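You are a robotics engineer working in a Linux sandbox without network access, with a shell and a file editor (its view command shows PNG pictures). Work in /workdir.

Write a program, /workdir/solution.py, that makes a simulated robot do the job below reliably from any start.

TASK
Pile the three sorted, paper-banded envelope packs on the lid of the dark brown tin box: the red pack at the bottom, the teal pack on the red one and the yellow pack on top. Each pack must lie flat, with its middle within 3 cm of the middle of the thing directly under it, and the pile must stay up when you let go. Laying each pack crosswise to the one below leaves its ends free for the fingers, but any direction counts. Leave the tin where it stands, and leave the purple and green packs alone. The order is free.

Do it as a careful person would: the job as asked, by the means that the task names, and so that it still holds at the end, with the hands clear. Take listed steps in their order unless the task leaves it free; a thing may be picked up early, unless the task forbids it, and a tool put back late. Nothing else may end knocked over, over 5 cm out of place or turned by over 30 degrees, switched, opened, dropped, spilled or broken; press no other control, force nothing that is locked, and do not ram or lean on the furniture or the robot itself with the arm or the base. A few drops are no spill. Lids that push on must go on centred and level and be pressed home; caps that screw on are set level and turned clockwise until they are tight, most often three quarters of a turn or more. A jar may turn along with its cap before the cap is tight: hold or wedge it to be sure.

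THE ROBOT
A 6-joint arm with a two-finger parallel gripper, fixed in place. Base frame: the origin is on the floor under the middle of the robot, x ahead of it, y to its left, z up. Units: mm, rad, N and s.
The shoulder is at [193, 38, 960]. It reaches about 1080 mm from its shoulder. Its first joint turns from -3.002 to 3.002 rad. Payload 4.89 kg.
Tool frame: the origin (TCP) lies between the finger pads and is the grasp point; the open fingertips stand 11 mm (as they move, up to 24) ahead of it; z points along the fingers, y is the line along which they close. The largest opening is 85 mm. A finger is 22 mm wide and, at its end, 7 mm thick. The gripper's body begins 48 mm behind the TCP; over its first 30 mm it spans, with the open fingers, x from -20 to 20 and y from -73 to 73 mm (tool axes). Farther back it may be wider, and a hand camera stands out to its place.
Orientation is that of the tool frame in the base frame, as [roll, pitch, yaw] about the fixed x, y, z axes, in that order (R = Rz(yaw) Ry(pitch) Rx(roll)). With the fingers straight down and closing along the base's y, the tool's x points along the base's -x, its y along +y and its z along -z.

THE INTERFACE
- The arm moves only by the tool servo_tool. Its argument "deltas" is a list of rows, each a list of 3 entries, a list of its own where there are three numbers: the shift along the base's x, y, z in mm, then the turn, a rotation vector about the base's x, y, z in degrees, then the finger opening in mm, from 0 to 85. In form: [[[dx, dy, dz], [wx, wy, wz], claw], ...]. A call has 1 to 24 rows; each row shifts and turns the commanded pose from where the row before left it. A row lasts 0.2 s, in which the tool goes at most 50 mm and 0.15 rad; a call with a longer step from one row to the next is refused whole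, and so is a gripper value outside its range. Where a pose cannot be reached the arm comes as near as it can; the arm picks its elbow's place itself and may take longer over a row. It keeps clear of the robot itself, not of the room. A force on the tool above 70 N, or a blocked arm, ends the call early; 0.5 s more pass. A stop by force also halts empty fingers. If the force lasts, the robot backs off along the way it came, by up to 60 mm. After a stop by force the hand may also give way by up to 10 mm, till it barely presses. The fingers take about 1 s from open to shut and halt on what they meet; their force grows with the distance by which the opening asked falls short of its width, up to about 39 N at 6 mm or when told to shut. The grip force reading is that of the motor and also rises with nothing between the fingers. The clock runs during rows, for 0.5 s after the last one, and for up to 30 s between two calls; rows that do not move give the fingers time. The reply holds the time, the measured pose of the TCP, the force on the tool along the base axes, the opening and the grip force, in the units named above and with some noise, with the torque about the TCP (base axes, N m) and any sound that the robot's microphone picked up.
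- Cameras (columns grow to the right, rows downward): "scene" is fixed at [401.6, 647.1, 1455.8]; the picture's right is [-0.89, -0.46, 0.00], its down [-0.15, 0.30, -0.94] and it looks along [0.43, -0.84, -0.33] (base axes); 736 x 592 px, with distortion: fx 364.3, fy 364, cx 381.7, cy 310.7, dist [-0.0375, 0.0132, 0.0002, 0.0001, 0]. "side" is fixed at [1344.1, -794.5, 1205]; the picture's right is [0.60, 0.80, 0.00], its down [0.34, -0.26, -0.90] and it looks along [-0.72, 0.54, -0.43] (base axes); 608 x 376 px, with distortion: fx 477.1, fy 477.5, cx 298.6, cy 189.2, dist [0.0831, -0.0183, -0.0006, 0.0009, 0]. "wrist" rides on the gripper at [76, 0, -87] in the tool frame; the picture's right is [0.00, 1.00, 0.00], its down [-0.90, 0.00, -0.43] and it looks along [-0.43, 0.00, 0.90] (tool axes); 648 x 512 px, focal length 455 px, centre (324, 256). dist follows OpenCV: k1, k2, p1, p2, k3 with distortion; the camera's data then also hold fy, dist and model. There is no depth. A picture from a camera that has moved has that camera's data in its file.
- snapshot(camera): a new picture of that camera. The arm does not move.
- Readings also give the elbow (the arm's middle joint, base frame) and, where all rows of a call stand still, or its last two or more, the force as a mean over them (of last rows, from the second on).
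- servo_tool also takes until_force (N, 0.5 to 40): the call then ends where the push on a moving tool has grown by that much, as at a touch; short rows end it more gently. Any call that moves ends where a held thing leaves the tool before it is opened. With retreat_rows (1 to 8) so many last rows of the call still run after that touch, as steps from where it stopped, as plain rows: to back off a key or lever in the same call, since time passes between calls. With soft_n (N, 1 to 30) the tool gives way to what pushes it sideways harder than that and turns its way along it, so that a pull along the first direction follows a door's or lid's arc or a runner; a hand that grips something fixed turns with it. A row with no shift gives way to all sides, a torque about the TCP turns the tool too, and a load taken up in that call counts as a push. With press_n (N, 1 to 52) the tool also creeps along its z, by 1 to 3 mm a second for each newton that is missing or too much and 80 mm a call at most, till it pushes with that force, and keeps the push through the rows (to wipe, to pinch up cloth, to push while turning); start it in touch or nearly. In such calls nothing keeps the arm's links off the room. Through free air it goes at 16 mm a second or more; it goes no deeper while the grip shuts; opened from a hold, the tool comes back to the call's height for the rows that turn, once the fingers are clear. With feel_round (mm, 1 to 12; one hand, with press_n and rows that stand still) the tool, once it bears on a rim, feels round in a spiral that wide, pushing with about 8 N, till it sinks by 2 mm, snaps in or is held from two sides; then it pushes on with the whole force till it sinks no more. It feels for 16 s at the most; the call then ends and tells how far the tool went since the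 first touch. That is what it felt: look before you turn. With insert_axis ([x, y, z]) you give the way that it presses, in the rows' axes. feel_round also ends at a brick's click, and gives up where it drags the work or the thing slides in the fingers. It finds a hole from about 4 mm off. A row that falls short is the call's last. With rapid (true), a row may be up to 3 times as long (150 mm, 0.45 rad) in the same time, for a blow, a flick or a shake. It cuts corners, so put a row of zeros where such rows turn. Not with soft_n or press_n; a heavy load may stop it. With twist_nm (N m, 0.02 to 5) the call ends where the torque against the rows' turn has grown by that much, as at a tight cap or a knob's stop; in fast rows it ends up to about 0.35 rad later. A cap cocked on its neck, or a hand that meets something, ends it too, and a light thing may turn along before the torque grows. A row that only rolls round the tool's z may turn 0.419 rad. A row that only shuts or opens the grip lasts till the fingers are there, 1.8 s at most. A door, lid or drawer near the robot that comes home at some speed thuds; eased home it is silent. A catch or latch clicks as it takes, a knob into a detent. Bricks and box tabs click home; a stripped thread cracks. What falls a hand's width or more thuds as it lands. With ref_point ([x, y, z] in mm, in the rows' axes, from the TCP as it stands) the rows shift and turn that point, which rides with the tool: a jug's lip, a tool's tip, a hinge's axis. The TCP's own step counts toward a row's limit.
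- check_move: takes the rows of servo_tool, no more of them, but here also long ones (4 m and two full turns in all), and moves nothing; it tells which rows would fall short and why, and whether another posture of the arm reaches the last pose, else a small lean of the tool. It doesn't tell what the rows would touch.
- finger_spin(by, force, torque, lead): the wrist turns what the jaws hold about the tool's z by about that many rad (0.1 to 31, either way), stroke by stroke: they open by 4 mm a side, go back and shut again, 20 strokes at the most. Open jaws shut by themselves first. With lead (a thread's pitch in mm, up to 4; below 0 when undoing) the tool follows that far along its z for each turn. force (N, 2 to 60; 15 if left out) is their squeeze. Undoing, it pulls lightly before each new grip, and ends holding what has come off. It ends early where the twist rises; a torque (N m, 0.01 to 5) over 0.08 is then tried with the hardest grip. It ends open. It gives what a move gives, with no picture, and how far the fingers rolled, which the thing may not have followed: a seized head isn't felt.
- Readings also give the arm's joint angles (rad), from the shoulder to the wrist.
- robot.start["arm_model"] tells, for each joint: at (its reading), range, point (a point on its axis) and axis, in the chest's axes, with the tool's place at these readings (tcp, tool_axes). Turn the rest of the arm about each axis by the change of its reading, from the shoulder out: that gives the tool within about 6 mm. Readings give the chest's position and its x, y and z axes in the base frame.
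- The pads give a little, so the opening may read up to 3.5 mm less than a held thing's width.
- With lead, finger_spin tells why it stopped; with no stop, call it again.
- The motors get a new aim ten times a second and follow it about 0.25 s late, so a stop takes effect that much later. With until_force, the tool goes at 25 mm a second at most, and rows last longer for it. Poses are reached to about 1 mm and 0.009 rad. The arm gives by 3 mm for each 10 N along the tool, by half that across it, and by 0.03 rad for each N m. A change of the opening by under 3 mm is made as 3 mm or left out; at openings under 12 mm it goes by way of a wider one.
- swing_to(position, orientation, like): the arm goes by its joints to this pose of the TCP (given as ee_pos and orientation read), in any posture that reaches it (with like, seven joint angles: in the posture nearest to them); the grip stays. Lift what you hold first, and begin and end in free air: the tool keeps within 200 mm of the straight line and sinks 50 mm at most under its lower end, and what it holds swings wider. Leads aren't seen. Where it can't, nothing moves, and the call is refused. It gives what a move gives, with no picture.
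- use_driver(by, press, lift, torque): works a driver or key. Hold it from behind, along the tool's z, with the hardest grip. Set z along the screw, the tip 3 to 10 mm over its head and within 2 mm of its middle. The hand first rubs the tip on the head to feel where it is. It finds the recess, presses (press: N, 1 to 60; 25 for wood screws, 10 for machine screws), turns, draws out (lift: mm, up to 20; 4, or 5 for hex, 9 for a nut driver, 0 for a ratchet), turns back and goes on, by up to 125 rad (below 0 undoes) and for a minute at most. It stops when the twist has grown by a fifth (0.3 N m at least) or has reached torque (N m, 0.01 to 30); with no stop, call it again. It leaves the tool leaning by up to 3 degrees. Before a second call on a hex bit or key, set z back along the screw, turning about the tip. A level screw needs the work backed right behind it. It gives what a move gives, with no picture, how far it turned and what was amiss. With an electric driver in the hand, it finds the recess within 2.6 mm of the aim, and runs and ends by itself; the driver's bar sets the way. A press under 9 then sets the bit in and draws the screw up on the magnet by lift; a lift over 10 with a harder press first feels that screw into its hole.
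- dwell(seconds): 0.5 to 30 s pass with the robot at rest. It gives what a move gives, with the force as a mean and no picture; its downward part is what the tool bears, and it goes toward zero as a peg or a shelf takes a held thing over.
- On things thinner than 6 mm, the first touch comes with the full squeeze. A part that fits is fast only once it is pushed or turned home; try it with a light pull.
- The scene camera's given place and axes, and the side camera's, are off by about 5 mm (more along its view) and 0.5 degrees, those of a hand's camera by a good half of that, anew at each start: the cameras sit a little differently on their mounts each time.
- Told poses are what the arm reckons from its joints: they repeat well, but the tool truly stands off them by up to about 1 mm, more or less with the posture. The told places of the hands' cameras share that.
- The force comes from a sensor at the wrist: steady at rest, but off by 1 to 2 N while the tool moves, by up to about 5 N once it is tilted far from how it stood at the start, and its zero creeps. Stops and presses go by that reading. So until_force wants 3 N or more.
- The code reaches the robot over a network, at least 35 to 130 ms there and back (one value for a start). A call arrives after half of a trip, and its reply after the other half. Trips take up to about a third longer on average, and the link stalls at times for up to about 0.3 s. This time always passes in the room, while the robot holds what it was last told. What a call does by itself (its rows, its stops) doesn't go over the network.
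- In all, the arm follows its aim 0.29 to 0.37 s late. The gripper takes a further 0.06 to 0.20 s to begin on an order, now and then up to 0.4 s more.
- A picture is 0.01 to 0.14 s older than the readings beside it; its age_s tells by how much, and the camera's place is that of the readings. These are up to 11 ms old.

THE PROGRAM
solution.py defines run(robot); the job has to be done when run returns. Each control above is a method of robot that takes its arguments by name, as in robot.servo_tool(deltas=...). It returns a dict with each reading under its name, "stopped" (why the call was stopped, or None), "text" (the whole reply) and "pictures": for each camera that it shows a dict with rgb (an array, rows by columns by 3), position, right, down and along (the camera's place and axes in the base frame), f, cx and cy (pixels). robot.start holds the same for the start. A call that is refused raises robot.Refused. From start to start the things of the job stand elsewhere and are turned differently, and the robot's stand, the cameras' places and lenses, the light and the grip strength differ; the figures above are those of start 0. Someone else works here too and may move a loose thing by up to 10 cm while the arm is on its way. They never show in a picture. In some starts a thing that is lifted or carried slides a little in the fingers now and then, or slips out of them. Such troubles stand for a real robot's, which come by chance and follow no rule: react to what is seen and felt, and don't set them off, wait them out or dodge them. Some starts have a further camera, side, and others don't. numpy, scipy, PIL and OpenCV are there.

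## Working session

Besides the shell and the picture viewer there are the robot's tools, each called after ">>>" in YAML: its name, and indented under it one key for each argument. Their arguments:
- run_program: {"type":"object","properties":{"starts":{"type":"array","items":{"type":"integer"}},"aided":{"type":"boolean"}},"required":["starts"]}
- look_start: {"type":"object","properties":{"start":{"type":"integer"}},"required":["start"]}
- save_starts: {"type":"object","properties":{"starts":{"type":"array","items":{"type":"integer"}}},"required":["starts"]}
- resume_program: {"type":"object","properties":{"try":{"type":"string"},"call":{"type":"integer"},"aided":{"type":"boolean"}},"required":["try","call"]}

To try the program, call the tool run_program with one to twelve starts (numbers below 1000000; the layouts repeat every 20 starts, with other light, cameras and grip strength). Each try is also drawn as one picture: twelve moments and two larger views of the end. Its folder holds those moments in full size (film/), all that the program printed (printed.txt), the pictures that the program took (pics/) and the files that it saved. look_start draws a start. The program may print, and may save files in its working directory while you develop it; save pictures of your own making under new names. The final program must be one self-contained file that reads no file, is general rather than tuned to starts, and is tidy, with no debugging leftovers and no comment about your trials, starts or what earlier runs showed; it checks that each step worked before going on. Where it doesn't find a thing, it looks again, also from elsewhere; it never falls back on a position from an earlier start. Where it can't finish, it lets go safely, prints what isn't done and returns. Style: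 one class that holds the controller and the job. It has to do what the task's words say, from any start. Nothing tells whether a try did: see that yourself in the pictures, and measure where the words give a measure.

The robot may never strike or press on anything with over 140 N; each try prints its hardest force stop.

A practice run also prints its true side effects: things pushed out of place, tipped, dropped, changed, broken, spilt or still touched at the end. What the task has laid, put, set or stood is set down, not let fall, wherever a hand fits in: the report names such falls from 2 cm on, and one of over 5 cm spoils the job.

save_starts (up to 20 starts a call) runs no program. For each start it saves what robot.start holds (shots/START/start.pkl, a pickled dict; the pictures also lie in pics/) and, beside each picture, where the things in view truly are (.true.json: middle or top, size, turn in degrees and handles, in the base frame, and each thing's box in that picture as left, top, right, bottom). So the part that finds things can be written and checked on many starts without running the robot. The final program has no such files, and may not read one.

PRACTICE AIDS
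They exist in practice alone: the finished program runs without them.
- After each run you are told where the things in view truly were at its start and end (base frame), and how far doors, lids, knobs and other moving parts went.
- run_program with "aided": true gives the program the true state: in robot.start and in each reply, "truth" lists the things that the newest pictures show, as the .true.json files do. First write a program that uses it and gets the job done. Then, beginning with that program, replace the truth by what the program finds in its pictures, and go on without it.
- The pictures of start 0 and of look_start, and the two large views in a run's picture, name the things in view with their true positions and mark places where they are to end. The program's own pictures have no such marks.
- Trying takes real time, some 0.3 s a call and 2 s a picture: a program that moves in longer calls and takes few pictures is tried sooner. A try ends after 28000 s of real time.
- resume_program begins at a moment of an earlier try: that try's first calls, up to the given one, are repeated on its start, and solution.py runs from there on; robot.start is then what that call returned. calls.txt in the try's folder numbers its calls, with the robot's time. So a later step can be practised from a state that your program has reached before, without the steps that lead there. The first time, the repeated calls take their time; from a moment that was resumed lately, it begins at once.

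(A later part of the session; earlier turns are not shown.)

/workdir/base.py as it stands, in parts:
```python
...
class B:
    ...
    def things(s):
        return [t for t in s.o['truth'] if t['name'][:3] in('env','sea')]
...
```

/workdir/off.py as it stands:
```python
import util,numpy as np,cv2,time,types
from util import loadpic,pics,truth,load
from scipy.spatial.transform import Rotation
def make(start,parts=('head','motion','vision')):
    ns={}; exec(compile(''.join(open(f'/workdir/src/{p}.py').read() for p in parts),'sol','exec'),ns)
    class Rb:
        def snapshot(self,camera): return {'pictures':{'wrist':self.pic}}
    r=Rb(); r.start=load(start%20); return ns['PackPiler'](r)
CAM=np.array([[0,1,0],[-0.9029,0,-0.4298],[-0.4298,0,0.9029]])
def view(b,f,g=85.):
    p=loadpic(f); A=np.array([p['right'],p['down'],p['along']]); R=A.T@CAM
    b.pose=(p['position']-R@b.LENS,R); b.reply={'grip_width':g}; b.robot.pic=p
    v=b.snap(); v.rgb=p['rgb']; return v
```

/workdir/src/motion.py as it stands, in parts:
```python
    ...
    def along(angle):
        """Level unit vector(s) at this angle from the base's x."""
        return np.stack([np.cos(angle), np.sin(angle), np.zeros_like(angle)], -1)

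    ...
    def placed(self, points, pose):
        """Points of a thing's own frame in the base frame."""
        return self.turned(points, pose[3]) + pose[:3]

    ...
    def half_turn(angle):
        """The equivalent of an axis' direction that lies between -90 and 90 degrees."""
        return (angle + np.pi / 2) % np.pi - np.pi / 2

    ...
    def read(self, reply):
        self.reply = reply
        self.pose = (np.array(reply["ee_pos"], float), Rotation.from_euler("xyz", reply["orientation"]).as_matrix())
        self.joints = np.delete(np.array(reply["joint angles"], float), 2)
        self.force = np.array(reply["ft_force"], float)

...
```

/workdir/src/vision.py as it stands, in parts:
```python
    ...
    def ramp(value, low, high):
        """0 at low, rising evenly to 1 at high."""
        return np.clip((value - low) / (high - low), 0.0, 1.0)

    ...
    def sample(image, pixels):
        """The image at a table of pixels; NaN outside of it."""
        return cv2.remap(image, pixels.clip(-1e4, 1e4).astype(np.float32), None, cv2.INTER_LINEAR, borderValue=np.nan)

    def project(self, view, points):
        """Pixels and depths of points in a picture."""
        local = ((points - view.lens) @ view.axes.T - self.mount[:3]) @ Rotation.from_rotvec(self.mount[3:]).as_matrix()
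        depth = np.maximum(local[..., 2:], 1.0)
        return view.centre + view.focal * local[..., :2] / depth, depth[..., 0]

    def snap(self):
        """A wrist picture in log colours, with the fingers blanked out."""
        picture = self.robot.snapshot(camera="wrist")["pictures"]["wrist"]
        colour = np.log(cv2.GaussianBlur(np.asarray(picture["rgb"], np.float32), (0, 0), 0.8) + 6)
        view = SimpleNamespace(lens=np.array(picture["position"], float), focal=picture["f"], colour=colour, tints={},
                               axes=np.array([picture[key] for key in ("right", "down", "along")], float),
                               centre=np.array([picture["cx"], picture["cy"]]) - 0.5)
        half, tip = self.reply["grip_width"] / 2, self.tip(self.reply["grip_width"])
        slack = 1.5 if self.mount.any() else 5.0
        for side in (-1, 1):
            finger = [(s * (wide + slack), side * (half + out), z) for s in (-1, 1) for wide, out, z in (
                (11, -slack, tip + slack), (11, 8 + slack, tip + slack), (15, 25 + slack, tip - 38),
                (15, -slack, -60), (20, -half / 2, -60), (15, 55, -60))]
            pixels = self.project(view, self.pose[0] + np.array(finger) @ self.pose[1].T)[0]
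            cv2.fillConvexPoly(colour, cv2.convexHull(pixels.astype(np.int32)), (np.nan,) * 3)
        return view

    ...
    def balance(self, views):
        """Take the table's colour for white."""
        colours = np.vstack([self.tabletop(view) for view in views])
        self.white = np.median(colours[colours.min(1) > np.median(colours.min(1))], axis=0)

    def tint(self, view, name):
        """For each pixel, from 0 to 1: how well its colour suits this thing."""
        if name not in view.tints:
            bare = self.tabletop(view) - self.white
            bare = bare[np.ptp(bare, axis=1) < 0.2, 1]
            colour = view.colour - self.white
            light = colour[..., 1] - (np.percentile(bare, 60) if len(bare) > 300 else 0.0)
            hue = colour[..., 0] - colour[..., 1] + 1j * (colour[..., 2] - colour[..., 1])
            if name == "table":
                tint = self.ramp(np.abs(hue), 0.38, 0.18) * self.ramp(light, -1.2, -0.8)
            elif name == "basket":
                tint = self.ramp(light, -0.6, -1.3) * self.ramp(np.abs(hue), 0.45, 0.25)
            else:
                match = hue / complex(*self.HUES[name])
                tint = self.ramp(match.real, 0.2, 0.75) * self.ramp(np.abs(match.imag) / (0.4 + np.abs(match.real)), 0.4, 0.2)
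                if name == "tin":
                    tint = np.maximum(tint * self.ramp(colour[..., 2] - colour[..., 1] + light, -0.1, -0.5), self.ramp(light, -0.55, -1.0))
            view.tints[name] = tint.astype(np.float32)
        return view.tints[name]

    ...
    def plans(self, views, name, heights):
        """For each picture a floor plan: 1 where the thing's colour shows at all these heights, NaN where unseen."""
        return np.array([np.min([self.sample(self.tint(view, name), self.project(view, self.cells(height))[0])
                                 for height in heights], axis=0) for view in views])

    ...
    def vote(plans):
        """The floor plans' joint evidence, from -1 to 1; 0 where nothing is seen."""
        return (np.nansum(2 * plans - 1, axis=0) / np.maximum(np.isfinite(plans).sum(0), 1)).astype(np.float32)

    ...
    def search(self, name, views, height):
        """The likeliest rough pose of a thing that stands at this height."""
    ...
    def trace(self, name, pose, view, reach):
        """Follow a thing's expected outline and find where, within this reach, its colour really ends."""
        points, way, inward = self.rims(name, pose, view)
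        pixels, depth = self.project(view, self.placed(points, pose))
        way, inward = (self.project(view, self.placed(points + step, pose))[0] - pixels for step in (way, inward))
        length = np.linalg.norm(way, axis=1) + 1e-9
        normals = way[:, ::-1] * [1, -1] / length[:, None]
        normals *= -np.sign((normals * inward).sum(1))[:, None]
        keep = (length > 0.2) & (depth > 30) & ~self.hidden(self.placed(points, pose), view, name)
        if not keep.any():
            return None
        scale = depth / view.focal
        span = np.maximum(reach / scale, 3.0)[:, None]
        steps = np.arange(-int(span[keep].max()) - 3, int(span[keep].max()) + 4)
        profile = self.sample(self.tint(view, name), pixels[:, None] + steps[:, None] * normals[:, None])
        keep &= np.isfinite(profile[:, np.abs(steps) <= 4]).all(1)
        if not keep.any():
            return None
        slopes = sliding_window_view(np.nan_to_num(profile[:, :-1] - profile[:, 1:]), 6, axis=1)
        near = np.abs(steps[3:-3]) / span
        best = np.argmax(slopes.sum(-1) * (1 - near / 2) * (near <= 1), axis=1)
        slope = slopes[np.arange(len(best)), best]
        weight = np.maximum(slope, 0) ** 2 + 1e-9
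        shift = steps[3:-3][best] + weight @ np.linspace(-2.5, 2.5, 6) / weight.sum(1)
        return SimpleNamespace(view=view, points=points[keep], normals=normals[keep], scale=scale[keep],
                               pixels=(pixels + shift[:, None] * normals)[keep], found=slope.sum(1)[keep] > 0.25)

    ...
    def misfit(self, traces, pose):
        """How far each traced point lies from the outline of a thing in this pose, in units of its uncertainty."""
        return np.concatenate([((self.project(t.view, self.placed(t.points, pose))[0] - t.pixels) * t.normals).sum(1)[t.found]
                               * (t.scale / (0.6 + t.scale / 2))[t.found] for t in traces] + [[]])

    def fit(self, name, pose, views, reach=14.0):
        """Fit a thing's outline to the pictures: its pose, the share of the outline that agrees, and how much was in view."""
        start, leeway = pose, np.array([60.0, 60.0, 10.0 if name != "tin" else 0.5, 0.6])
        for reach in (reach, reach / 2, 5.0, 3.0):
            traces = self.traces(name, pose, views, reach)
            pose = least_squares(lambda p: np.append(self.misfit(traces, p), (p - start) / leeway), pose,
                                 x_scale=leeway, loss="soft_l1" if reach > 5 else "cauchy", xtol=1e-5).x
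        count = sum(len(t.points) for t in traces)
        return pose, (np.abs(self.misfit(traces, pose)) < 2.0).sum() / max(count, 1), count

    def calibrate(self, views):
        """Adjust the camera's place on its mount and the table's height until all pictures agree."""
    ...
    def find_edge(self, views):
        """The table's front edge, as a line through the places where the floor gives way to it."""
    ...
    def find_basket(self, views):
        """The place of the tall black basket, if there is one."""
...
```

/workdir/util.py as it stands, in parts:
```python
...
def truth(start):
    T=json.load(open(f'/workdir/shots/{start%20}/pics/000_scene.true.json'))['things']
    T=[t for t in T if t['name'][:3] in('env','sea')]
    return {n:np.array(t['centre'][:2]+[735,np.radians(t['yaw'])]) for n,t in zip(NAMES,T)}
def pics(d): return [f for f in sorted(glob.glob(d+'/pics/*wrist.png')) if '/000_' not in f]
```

View /workdir/v/a.png

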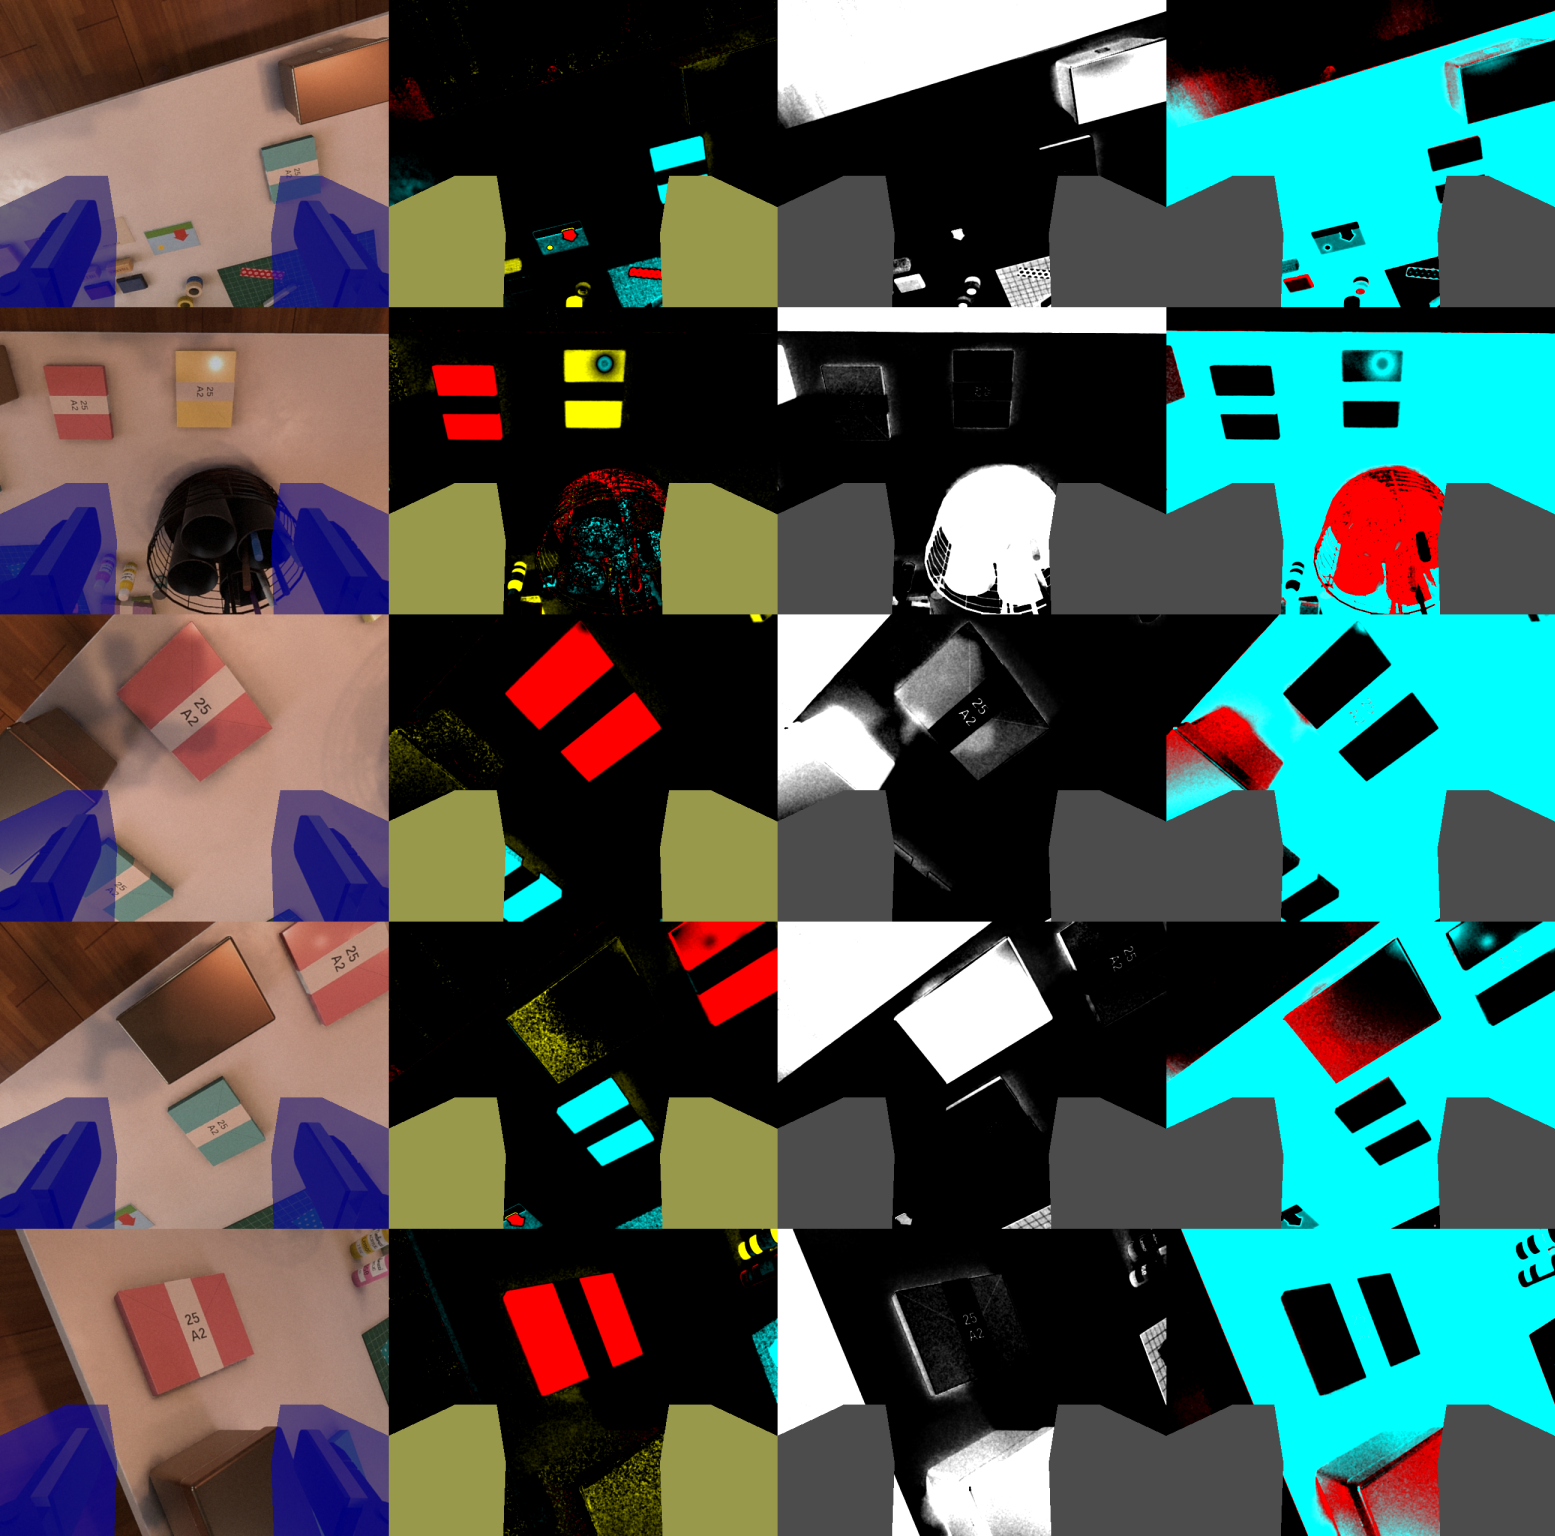

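```bash
cd /workdir && cat > t3.py <<'E'
from off import *
import sys
np.set_printoptions(precision=1,suppress=True,linewidth=200)
def err(b,p,t): return np.array([*(p[:3]-t[:3]),np.degrees(b.half_turn(p[3]-t[3]))])
for s in eval(sys.argv[1]):
    t0=time.time();b=make(s); fs=pics(f'runs/009_start{s}'); V=[view(b,f) for f in fs[:5]]; T=truth(s); b.balance(V)
    ok=b.find_edge(V); b.balance(V); [v.tints.clear() for v in V]
    print('START',s,ok,np.round(b.edge,4),'basket',b.find_basket(V),b.basket)
    for n in ('tin','red','teal','yellow'):
        g=b.search(n,V,b.table); p,q,c=b.fit(n,g,V); b.things[n]=p; print(' ',n,err(b,g,T[n]),err(b,p,T[n]),round(q,2),c)
    b.calibrate(V); b.find_edge(V); print('  mount',b.mount[:3],np.degrees(b.mount[3:]).round(2),'table %.1f'%b.table,np.round(b.edge,4),'t %.1f'%(time.time()-t0))
    print('  ',*[err(b,b.things[n],T[n]) for n in T])
    for f,n in zip(fs[5:],('red','tin','teal','yellow','red','tin')):
        v=view(b,f); g=b.search(n,[v],b.table); p,q,c=b.fit(n,g,[v]); print('   close',n,err(b,g,T[n]),err(b,p,T[n]),round(q,2),c)
E
python3 t3.py '(21,23,26,27,31,34)'
```

```text
START 21 True [598.  -0.] basket 0.5008965 [1004.  252.]
  tin [-1.   0.   0.   1.5] [-0.9 -2.8 -1.  -0.6] 0.64 190
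  red [ 1. -3.  0.  0.] [ 0.6 -1.9 -2.3 -0. ] 0.92 247
  teal [-4. -2.  0.  0.] [-2.1 -0.4 -1.6 -0.3] 0.88 288
  yellow [1. 1. 0. 0.] [-1.4 -0.3  0.2 -0.4] 0.83 212
  mount [3.3 4.3 0.2] [ 0.1 -0.2 -0.3] table 736.3 [598.2   0. ] t 2.1
   [0.5 0.5 1.3 0.3] [ 2.  -0.6  1.3  0.4] [ 0.2 -0.6  1.3 -0.1] [-0.3  1.1  1.3 -0.1]
   close red [1.  1.  1.3 0. ] [1.2 0.5 1.  0.1] 1.0 96
   close tin [3.  0.  1.3 1.5] [2.9 0.6 0.3 0.3] 0.74 72
   close teal [ 0.  -2.   1.3  0. ] [ 1.4 -2.  -3.1 -0.4] 0.99 96
   close yellow [1.  1.  1.3 0. ] [ 0.5  0.8  2.3 -0.2] 1.0 96
   close red [-3.  -3.   1.3  0. ] [-1.1 -2.3 -0.1  0.3] 1.0 96
   close tin [-1.   0.   1.3  1.5] [ 1.9 -1.8 -0.5  0.3] 0.85 72
START 23 True [546.3  -0. ] basket 0.5911302 [956. 216.]
  tin [-1.  1.  0.  0.] [ 1.5  1.2  0.6 -1. ] 0.64 182
  red [0. 1. 0. 0.] [-1.9  0.8  1.3 -0.2] 0.97 288
  teal [1. 0. 0. 0.] [ 1.7 -0.5 -0.  -0.4] 0.94 240
  yellow [0. 2. 0. 0.] [-1.1  1.1  2.5 -0.2] 1.0 247
  mount [-2.4  0.5  0.2] [-0.   0.1 -0.2] table 737.5 [548.1   0. ] t 2.0
   [-0.5 -0.5  2.5  0.1] [-0.  -1.   2.5  0.4] [ 0.  -1.3  2.5  0.1] [-0.7 -0.2  2.5  0.1]
   close red [ 0.  -3.   2.5  0. ] [-0.7 -0.5  2.1  0.2] 0.99 96
   close tin [-1.   1.   2.5  0. ] [ 0.2  0.6  2.6 -0.3] 0.78 60
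   close teal [1.  0.  2.5 0. ] [ 0.7 -1.2 -1.4  0.2] 0.99 96
   close yellow [ 0.  -2.   2.5  0. ] [-0.4 -0.6  2.8  0. ] 1.0 96
   close red [-4.  -3.   2.5  0. ] [-2.  -1.3  0.   0.1] 1.0 96
   close tin [-1.   1.   2.5  0. ] [ 3.6 -3.9 -7.8  0. ] 0.67 72
START 26 True [597.4  -0. ] basket 0.5421771 [1000.  216.]
  tin [-2.  4.  0.  3.] [ 1.1 -2.4  0.  -1.6] 0.75 133
  red [-2. -2.  0.  0.] [-2.1 -1.4  2.4 -0.5] 0.81 392
  teal [-2. -1.  0.  0.] [-1.  -4.4 -2.3  0. ] 0.91 193
  yellow [-1. -1.  0.  0.] [-3.2 -1.8  3.   0.2] 0.78 288
  mount [-1.6 -2.2 -0.3] [-0.5  0.3 -0.1] table 739.4 [597.8   0. ] t 1.5
   [-0.6 -0.1  4.4 -0.1] [ 1.8 -1.8  4.4 -1.6] [ 0.3 -2.   4.4  0.3] [-0.9 -0.3  4.4  0.2]
   close red [-2.  -2.   4.4  0. ] [-1.1  0.2  3.4 -0. ] 1.0 96
   close tin [-2.   0.   4.4  3. ] [-1.  -0.5  2.6 -2.2] 0.72 72
   close teal [-2.   3.   4.4  0. ] [-1.1 -0.4  0.9 -0. ] 1.0 96
   close yellow [-1.  -1.   4.4  0. ] [-1.9  0.4  4.3 -0.1] 0.98 96
   close red [-2.   2.   4.4  0. ] [-2.6  0.8  1.4  0.1] 1.0 96
   close tin [-2.   0.   4.4  3. ] [ 23.5  -9.7 -27.   -0.1] 0.69 72
START 27 True [594.5   0. ] basket 0.55478215 [1004.  216.]
  tin [-1.   3.   0.  -2.5] [-0.4  3.4  3.8  0.6] 0.72 220
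  red [-2.  3.  0.  0.] [-3.   4.   5.1 -0.4] 0.72 288
  teal [4. 1. 0. 0.] [ 3.5  2.6  4.4 -0.3] 0.67 316
  yellow [1. 3. 0. 0.] [-0.5  2.4 -0.4 -0.4] 0.64 253
  mount [-4.7  5.4  0.9] [ 0.2  0.  -0.3] table 740.3 [598.5  -0. ] t 1.5
   [ 0.7 -0.6  5.3 -0. ] [ 2.1 -0.3  5.3  0.6] [ 0.7 -2.   5.3 -0.1] [ 0.9 -0.8  5.3 -0. ]
   close red [ 2.  -1.   5.3  0. ] [ 0.4 -1.7  5.6 -0.1] 0.97 96
   close tin [-1.  -5.   5.3 -2.5] [-0.4 -2.3  5.7  0.4] 0.7 60
   close teal [ 0.  -3.   5.3  0. ] [-0.8 -2.9  3.2  0. ] 1.0 96
   close yellow [ 1.  -5.   5.3  0. ] [-1.8 -2.1  6.4 -0. ] 0.99 96
   close red [-6.  -1.   5.3  0. ] [-3.6 -0.7  2.3 -0.1] 0.98 96
   close tin [-5.  -1.   5.3 -2.5] [-6.3 -4.8  7.9  0.6] 0.71 72
START 31 True [600.7  -0. ] basket 0.49689695 [1008.  260.]
  tin [ 3.  -2.   0.   2.5] [ 7.6 -2.6 -5.5  0.5] 0.55 226
  red [3. 1. 0. 0.] [ 3.6 -1.1 -2.5 -0. ] 0.8 288
  teal [ 3. -3.  0.  0.] [-1.8 -3.5  5.4 -0. ] 0.8 107
  yellow [2. 0. 0. 0.] [0.1 1.2 4.8 0.2] 0.86 212
  mount [ 0.9 -2.7 -0.6] [0.2 0.  0.1] table 730.7 [597.9   0. ] t 1.6
   [-0.2  0.1 -4.3 -0.1] [ 1.5 -1.2 -4.3 -0.2] [ 2.2 -1.8 -4.3 -0.3] [ 0.3  0.7 -4.3  0.1]
   close red [-1.   1.  -4.3  0. ] [-0.3  0.2 -3.3  0. ] 1.0 96
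   close tin [ 3.  -2.  -4.3  2.5] [ 6.1 -3.3 -6.3 -0. ] 0.68 72
   close teal [ 3.  -3.  -4.3  0. ] [ 3.2 -5.  -7.1 -0.3] 1.0 96
   close yellow [ 2.   0.  -4.3  0. ] [ 0.8  0.4 -3.2  0.1] 1.0 96
   close red [ 3.   1.  -4.3  0. ] [ 2.1 -0.4 -4.  -0. ] 1.0 96
   close tin [ 3.  -2.  -4.3 -5. ] [ 1.4 -4.1 -4.3 -1.9] 0.76 72
START 34 True [550.1   0. ] basket 0.5865908 [952. 256.]
  tin [ 2.   1.   0.  -1.5] [ 3.5 -0.7 -1.7  1.1] 0.54 228
  red [2. 3. 0. 0.] [ 0.2  1.9  0.1 -0. ] 0.88 288
  teal [2. 1. 0. 0.] [ 2.7  0.8 -3.5  0.1] 0.83 288
  yellow [2. 2. 0. 0.] [-1.2  2.   0.7  0.3] 0.94 236
  mount [-1.7 -1.7 -0. ] [ 0.  -0.  -0.1] table 732.9 [548.7   0. ] t 1.8
   [-0.7 -0.2 -2.1  0. ] [ 1.7 -2.2 -2.1  0.7] [ 0.  -0.8 -2.1  0.2] [-0.6  0.4 -2.1  0.2]
   close red [ 2.  -1.  -2.1  0. ] [ 0.7 -0.2 -2.  -0.1] 0.99 96
   close tin [ 2.  -3.  -2.1 -1.5] [ 0.  -1.3 -0.3 -1.2] 0.78 72
   close teal [ 2.  -3.  -2.1  0. ] [ 1.8 -2.7 -4.3  0.2] 1.0 96
   close yellow [ 2.  -2.  -2.1  0. ] [ 1.5 -0.1 -1.7  0.1] 1.0 96
   close red [-2.  -1.  -2.1  0. ] [-0.6 -1.3 -1.9 -0. ] 0.98 96
   close tin [ 2.  -3.  -2.1 -1.5] [ 23.9  -7.7 -27.6   0.2] 0.56 72
```

```bash
cd /workdir && python3 - <<'E'
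s=open('src/vision.py').read()
s=s.replace('''                tint = self.ramp(light, -0.6, -1.3) * self.ramp(np.abs(hue), 0.45, 0.25)
''','''                wires = np.nan_to_num(self.ramp(light, -0.45, -0.9)).astype(np.float32)
                tint = cv2.morphologyEx(wires, cv2.MORPH_CLOSE, np.ones((19, 19))) + 0 * light
''')
s=s.replace("(15, -slack, -60), (20, -half / 2, -60), (15, 55, -60))]","(15, -slack, -60), (15, 55, -60))]")
open('src/vision.py','w').write(s)
E
cat > t4.py <<'E'
from off import *
rows=[]
for s in (21,23,26,27,31,34):
    b=make(s); fs=pics(f'runs/009_start{s}'); V=[view(b,f) for f in fs[:5]]; b.balance(V); b.find_edge(V)
    print(s,b.find_basket(V),b.basket)
    r=[]
    for k in (2,3):
        v=V[k]; m=np.ascontiguousarray((255*(v.rgb/255.)**.6).astype('u1')); a=np.linspace(0,6.29,60)
        for R,z in ((135,755),(158,888)):
            cv2.polylines(m,[b.project(v,np.r_[b.basket,z]+R*b.along(a))[0].astype('i4')],True,(0,255,0),1)
        r.append(m[200:])
    e=b.vote(b.plans(V,'basket',(755,880))); r.append(cv2.resize(np.dstack([e[40:,200:]*127+128]*3).astype('u1'),(333,312)))
    rows.append(np.hstack(r))
cv2.imwrite('v/a.png',np.vstack(rows)[...,::-1])
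E
python3 t4.py
```

```text
21 0.50714195 [988. 256.]
23 0.5346479 [940. 228.]
26 0.55679166 [992. 228.]
27 0.5117575 [984. 224.]
31 0.51818407 [996. 260.]
34 0.5067372 [932. 264.]
```

View /workdir/v/a.png

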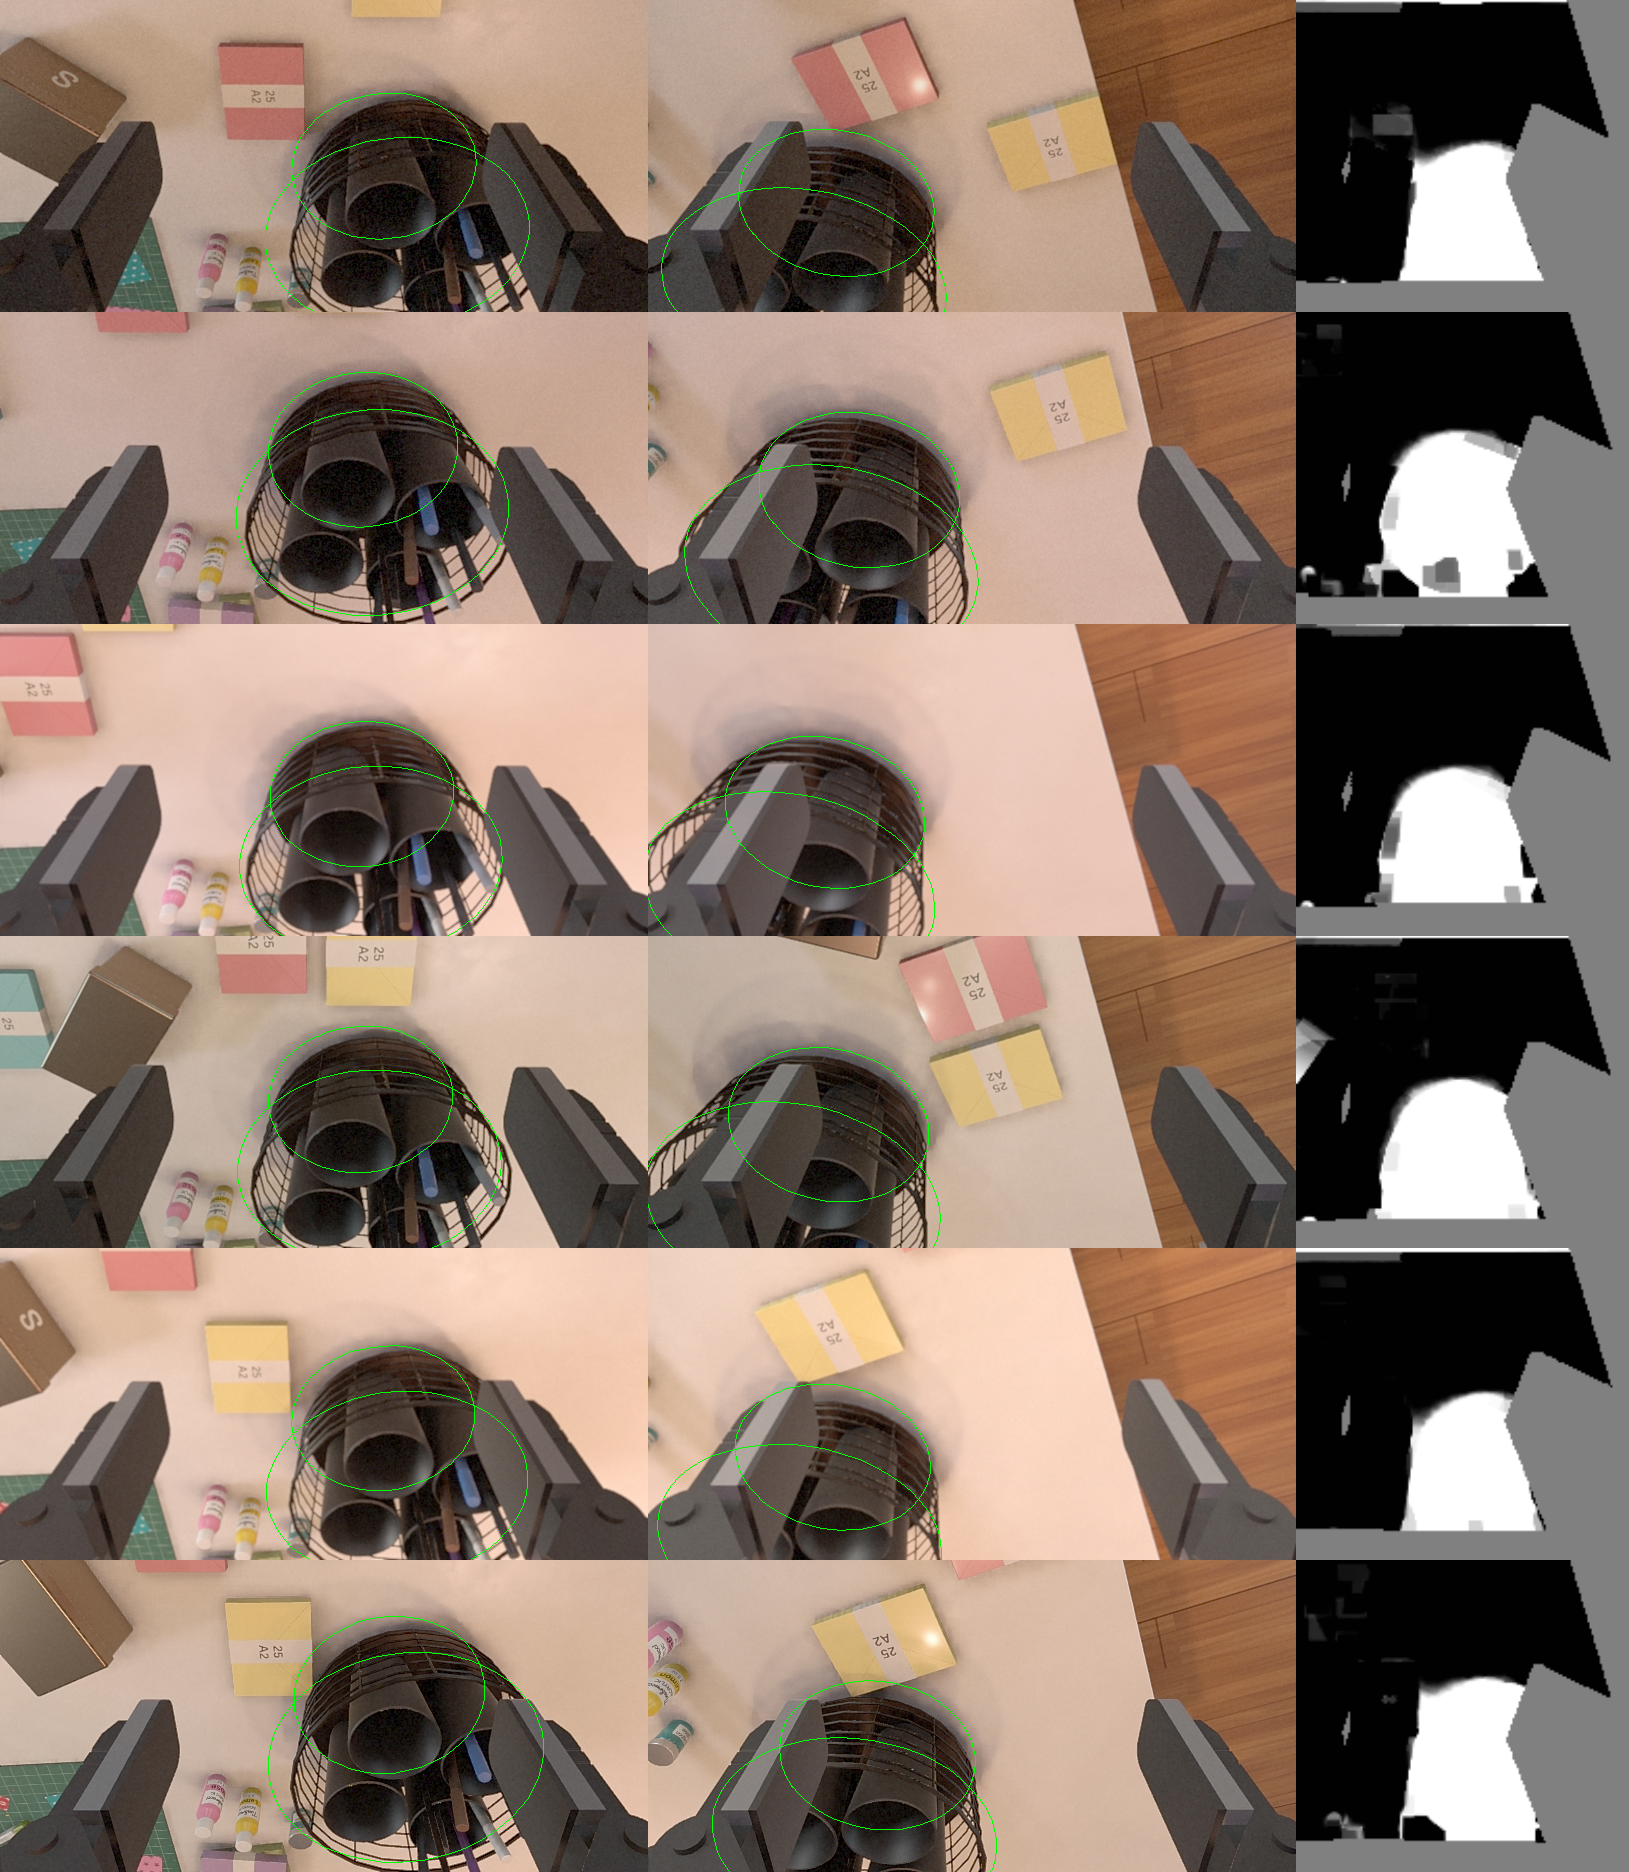

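```bash
cd /workdir && python3 - <<'E'
s=open('src/vision.py').read()
s=s.replace("self.ramp(light, -0.45, -0.9)","self.ramp(light, -0.7, -1.2)")
s=s.replace('''        profile = self.sample(self.tint(view, name), pixels[:, None] + steps[:, None] * normals[:, None])
''','''        # The tin's colour varies with its sheen, but it always has less blue than the table, shadows included.
        image = -view.colour[..., 2] if name == "tin" else self.tint(view, name)
        profile = self.sample(image, pixels[:, None] + steps[:, None] * normals[:, None])
''')
s=s.replace('''        start, leeway = pose, np.array([60.0, 60.0, 10.0 if name != "tin" else 0.5, 0.6])
        for reach in (reach, reach / 2, 5.0, 3.0):
            traces = self.traces(name, pose, views, reach)
            pose = least_squares(lambda p: np.append(self.misfit(traces, p), (p - start) / leeway), pose,
                                 x_scale=leeway, loss="soft_l1" if reach > 5 else "cauchy", xtol=1e-5).x
''','''        start, change, leeway = pose, np.zeros(4), np.array([30.0, 30.0, 0.0 if name == "tin" else 10.0, 0.3])
        for reach in (reach, reach / 2, 5.0, 3.0):
            traces = self.traces(name, pose, views, reach)
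            change = least_squares(lambda c: np.append(self.misfit(traces, start + c * leeway), c), change,
                                   loss="soft_l1" if reach > 5 else "cauchy", ftol=1e-4).x
            pose = start + change * leeway
''')
open('src/vision.py','w').write(s)
E
python3 t3.py '(21,23,26,27,31,34)' | grep -v 'close [ry]\|close teal\|^  red\|^  teal\|^  yel'
```

```text
START 21 True [598.  -0.] basket 0.52847624 [1004.  256.]
  tin [-1.   0.   0.   1.5] [-1.3 -2.8  0.  -0.1] 0.57 190
  mount [3.4 5.  0.2] [ 0.2 -0.2 -0.4] table 736.5 [598.2   0. ] t 1.9
   [0.5 0.6 1.5 0.3] [2.5 0.  1.5 0.4] [ 0.2 -0.6  1.5 -0. ] [-0.4  0.9  1.5 -0.1]
   close tin [3.  0.  1.5 1.5] [2.3 0.3 1.5 0.5] 0.76 72
   close tin [-1.   0.   1.5  1.5] [ 0.4 -1.6  1.5  0.2] 0.85 72
START 23 True [546.3  -0. ] basket 0.6190081 [952. 232.]
  tin [-1.  1.  0.  0.] [ 1.6  1.3  0.  -0.8] 0.65 183
  mount [-1.7  0.8  0.3] [ 0.   0.  -0.2] table 737.4 [548.   0.] t 2.1
   [-0.6 -0.5  2.4  0.1] [ 0.4 -0.7  2.4  0.1] [ 0.1 -1.4  2.4  0. ] [-0.7 -0.2  2.4  0. ]
   close tin [-1.   1.   2.4  0. ] [ 0.7  0.5  2.4 -0.3] 0.78 60
   close tin [-1.   1.   2.4  0. ] [-0.8  0.4  2.4  0. ] 0.54 72
START 26 True [597.4  -0. ] basket 0.6150166 [1004.  232.]
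  tin [-2.  4.  0.  3.] [ 1.1 -2.   0.  -1.3] 0.77 133
  mount [-1.5 -2.2 -0.3] [-0.5  0.3 -0.1] table 739.5 [597.8   0. ] t 2.1
   [-0.6 -0.1  4.5 -0.1] [ 1.6 -1.4  4.5 -1.2] [ 0.2 -2.   4.5  0.3] [-0.9 -0.3  4.5  0.2]
   close tin [-2.   0.   4.5  3. ] [-1.7  0.   4.5 -1.5] 0.81 72
   close tin [-2.   0.   4.5  3. ] [-2.9  1.3  4.5 -0.5] 0.49 72
START 27 True [594.3   0. ] basket 0.542303 [1000.  232.]
  tin [-1.   3.   0.  -2.5] [1.6 3.4 0.  1.7] 0.59 215
  mount [-4.6  5.7  0.9] [ 0.2  0.  -0.3] table 740.5 [598.6  -0. ] t 2.2
   [ 0.7 -0.6  5.5 -0. ] [ 2.4 -0.2  5.5  0.9] [ 0.7 -2.   5.5 -0. ] [ 0.8 -0.8  5.5 -0. ]
   close tin [-1.  -5.   5.5 -2.5] [ 0.2 -2.7  5.5  0.5] 0.62 60
   close tin [-5.  -1.   5.5 -2.5] [-3.6 -1.5  5.5  0.7] 0.83 72
START 31 True [600.7  -0. ] basket 0.5377023 [1012.  260.]
  tin [ 3.  -2.   0.   2.5] [ 4.7 -2.5  0.   0.1] 0.61 224
  mount [ 0.2 -2.8 -0.6] [0.1 0.1 0.1] table 730.7 [597.9   0. ] t 2.1
   [-0.1  0.1 -4.3 -0.1] [ 1.9 -1.  -4.3 -0. ] [ 2.3 -1.7 -4.3 -0.3] [ 0.5  0.9 -4.3  0.1]
   close tin [ 3.  -2.  -4.3  2.5] [ 4.  -2.9 -4.3  0.4] 0.81 72
   close tin [ 3.  -2.  -4.3  2.5] [ 2.2 -4.  -4.3  0. ] 0.81 72
START 34 True [550.1   0. ] basket 0.5227195 [948. 256.]
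  tin [ 2.   1.   0.  -1.5] [ 2.7 -0.   0.   1.9] 0.62 227
  mount [-2.  -1.3  0. ] [ 0. -0. -0.] table 733.4 [549.2   0. ] t 2.0
   [-0.5 -0.2 -1.6  0. ] [ 1.9 -1.9 -1.6  1. ] [ 0.  -1.  -1.6  0.2] [-0.6  0.3 -1.6  0.3]
   close tin [ 2.  -3.  -1.6 -1.5] [ 0.7 -2.2 -1.6 -0.9] 0.82 72
   close tin [ 2.  -3.  -1.6 -1.5] [ 5.  -9.2 -1.6  6.8] 0.31 72
```

```bash
cd /workdir && cat >> off.py <<'E'
def draw(b,v,n,p,crop=True,reach=3.):
    m=cv2.resize(np.ascontiguousarray((255*(v.rgb/255.)**.7).astype('u1')),None,fx=2,fy=2,interpolation=cv2.INTER_CUBIC)
    t=b.trace(n,p,v,reach)
    if t is None: return cv2.resize(m,(520,520))
    P=b.project(v,b.placed(t.points,p))[0]
    for a,c,f in zip(P,t.pixels,t.found):
        cv2.circle(m,tuple((2*a+.5).round().astype(int)),2,(0,255,0) if f else (255,0,0),-1)
        if f: cv2.circle(m,tuple((2*c+.5).round().astype(int)),1,(255,0,255),-1)
    if not crop: return m
    c=(P.min(0)+P.max(0)).astype(int); h=int(np.ptp(P,axis=0).max())+40
    return cv2.resize(cv2.getRectSubPix(m,(2*h,2*h),tuple(map(float,c))),(520,520),interpolation=cv2.INTER_AREA)
def show(ims,c=3):
    while len(ims)%c: ims.append(ims[0]*0)
    cv2.imwrite('/workdir/v/a.png',np.vstack([np.hstack(ims[k:k+c]) for k in range(0,len(ims),c)])[...,::-1])
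def ready(s,parts=('head','motion','vision')):
    b=make(s,parts); fs=pics(f'runs/009_start{s}'); V=[view(b,f) for f in fs[:5]]; b.balance(V); b.find_edge(V)
    b.things=truth(s); b.calibrate(V); return b,fs,V
E
cat > t5.py <<'E'
from off import *
ims=[]
for s in (21,23,26,27,31,34):
    b,fs,V=ready(s)
    for k in (6,10):
        v=view(b,fs[k]); p,q,c=b.fit('tin',b.search('tin',[v],b.table),[v]); ims.append(draw(b,v,'tin',p))
show(ims)
E
python3 t5.py
```

```text
(no output)
```

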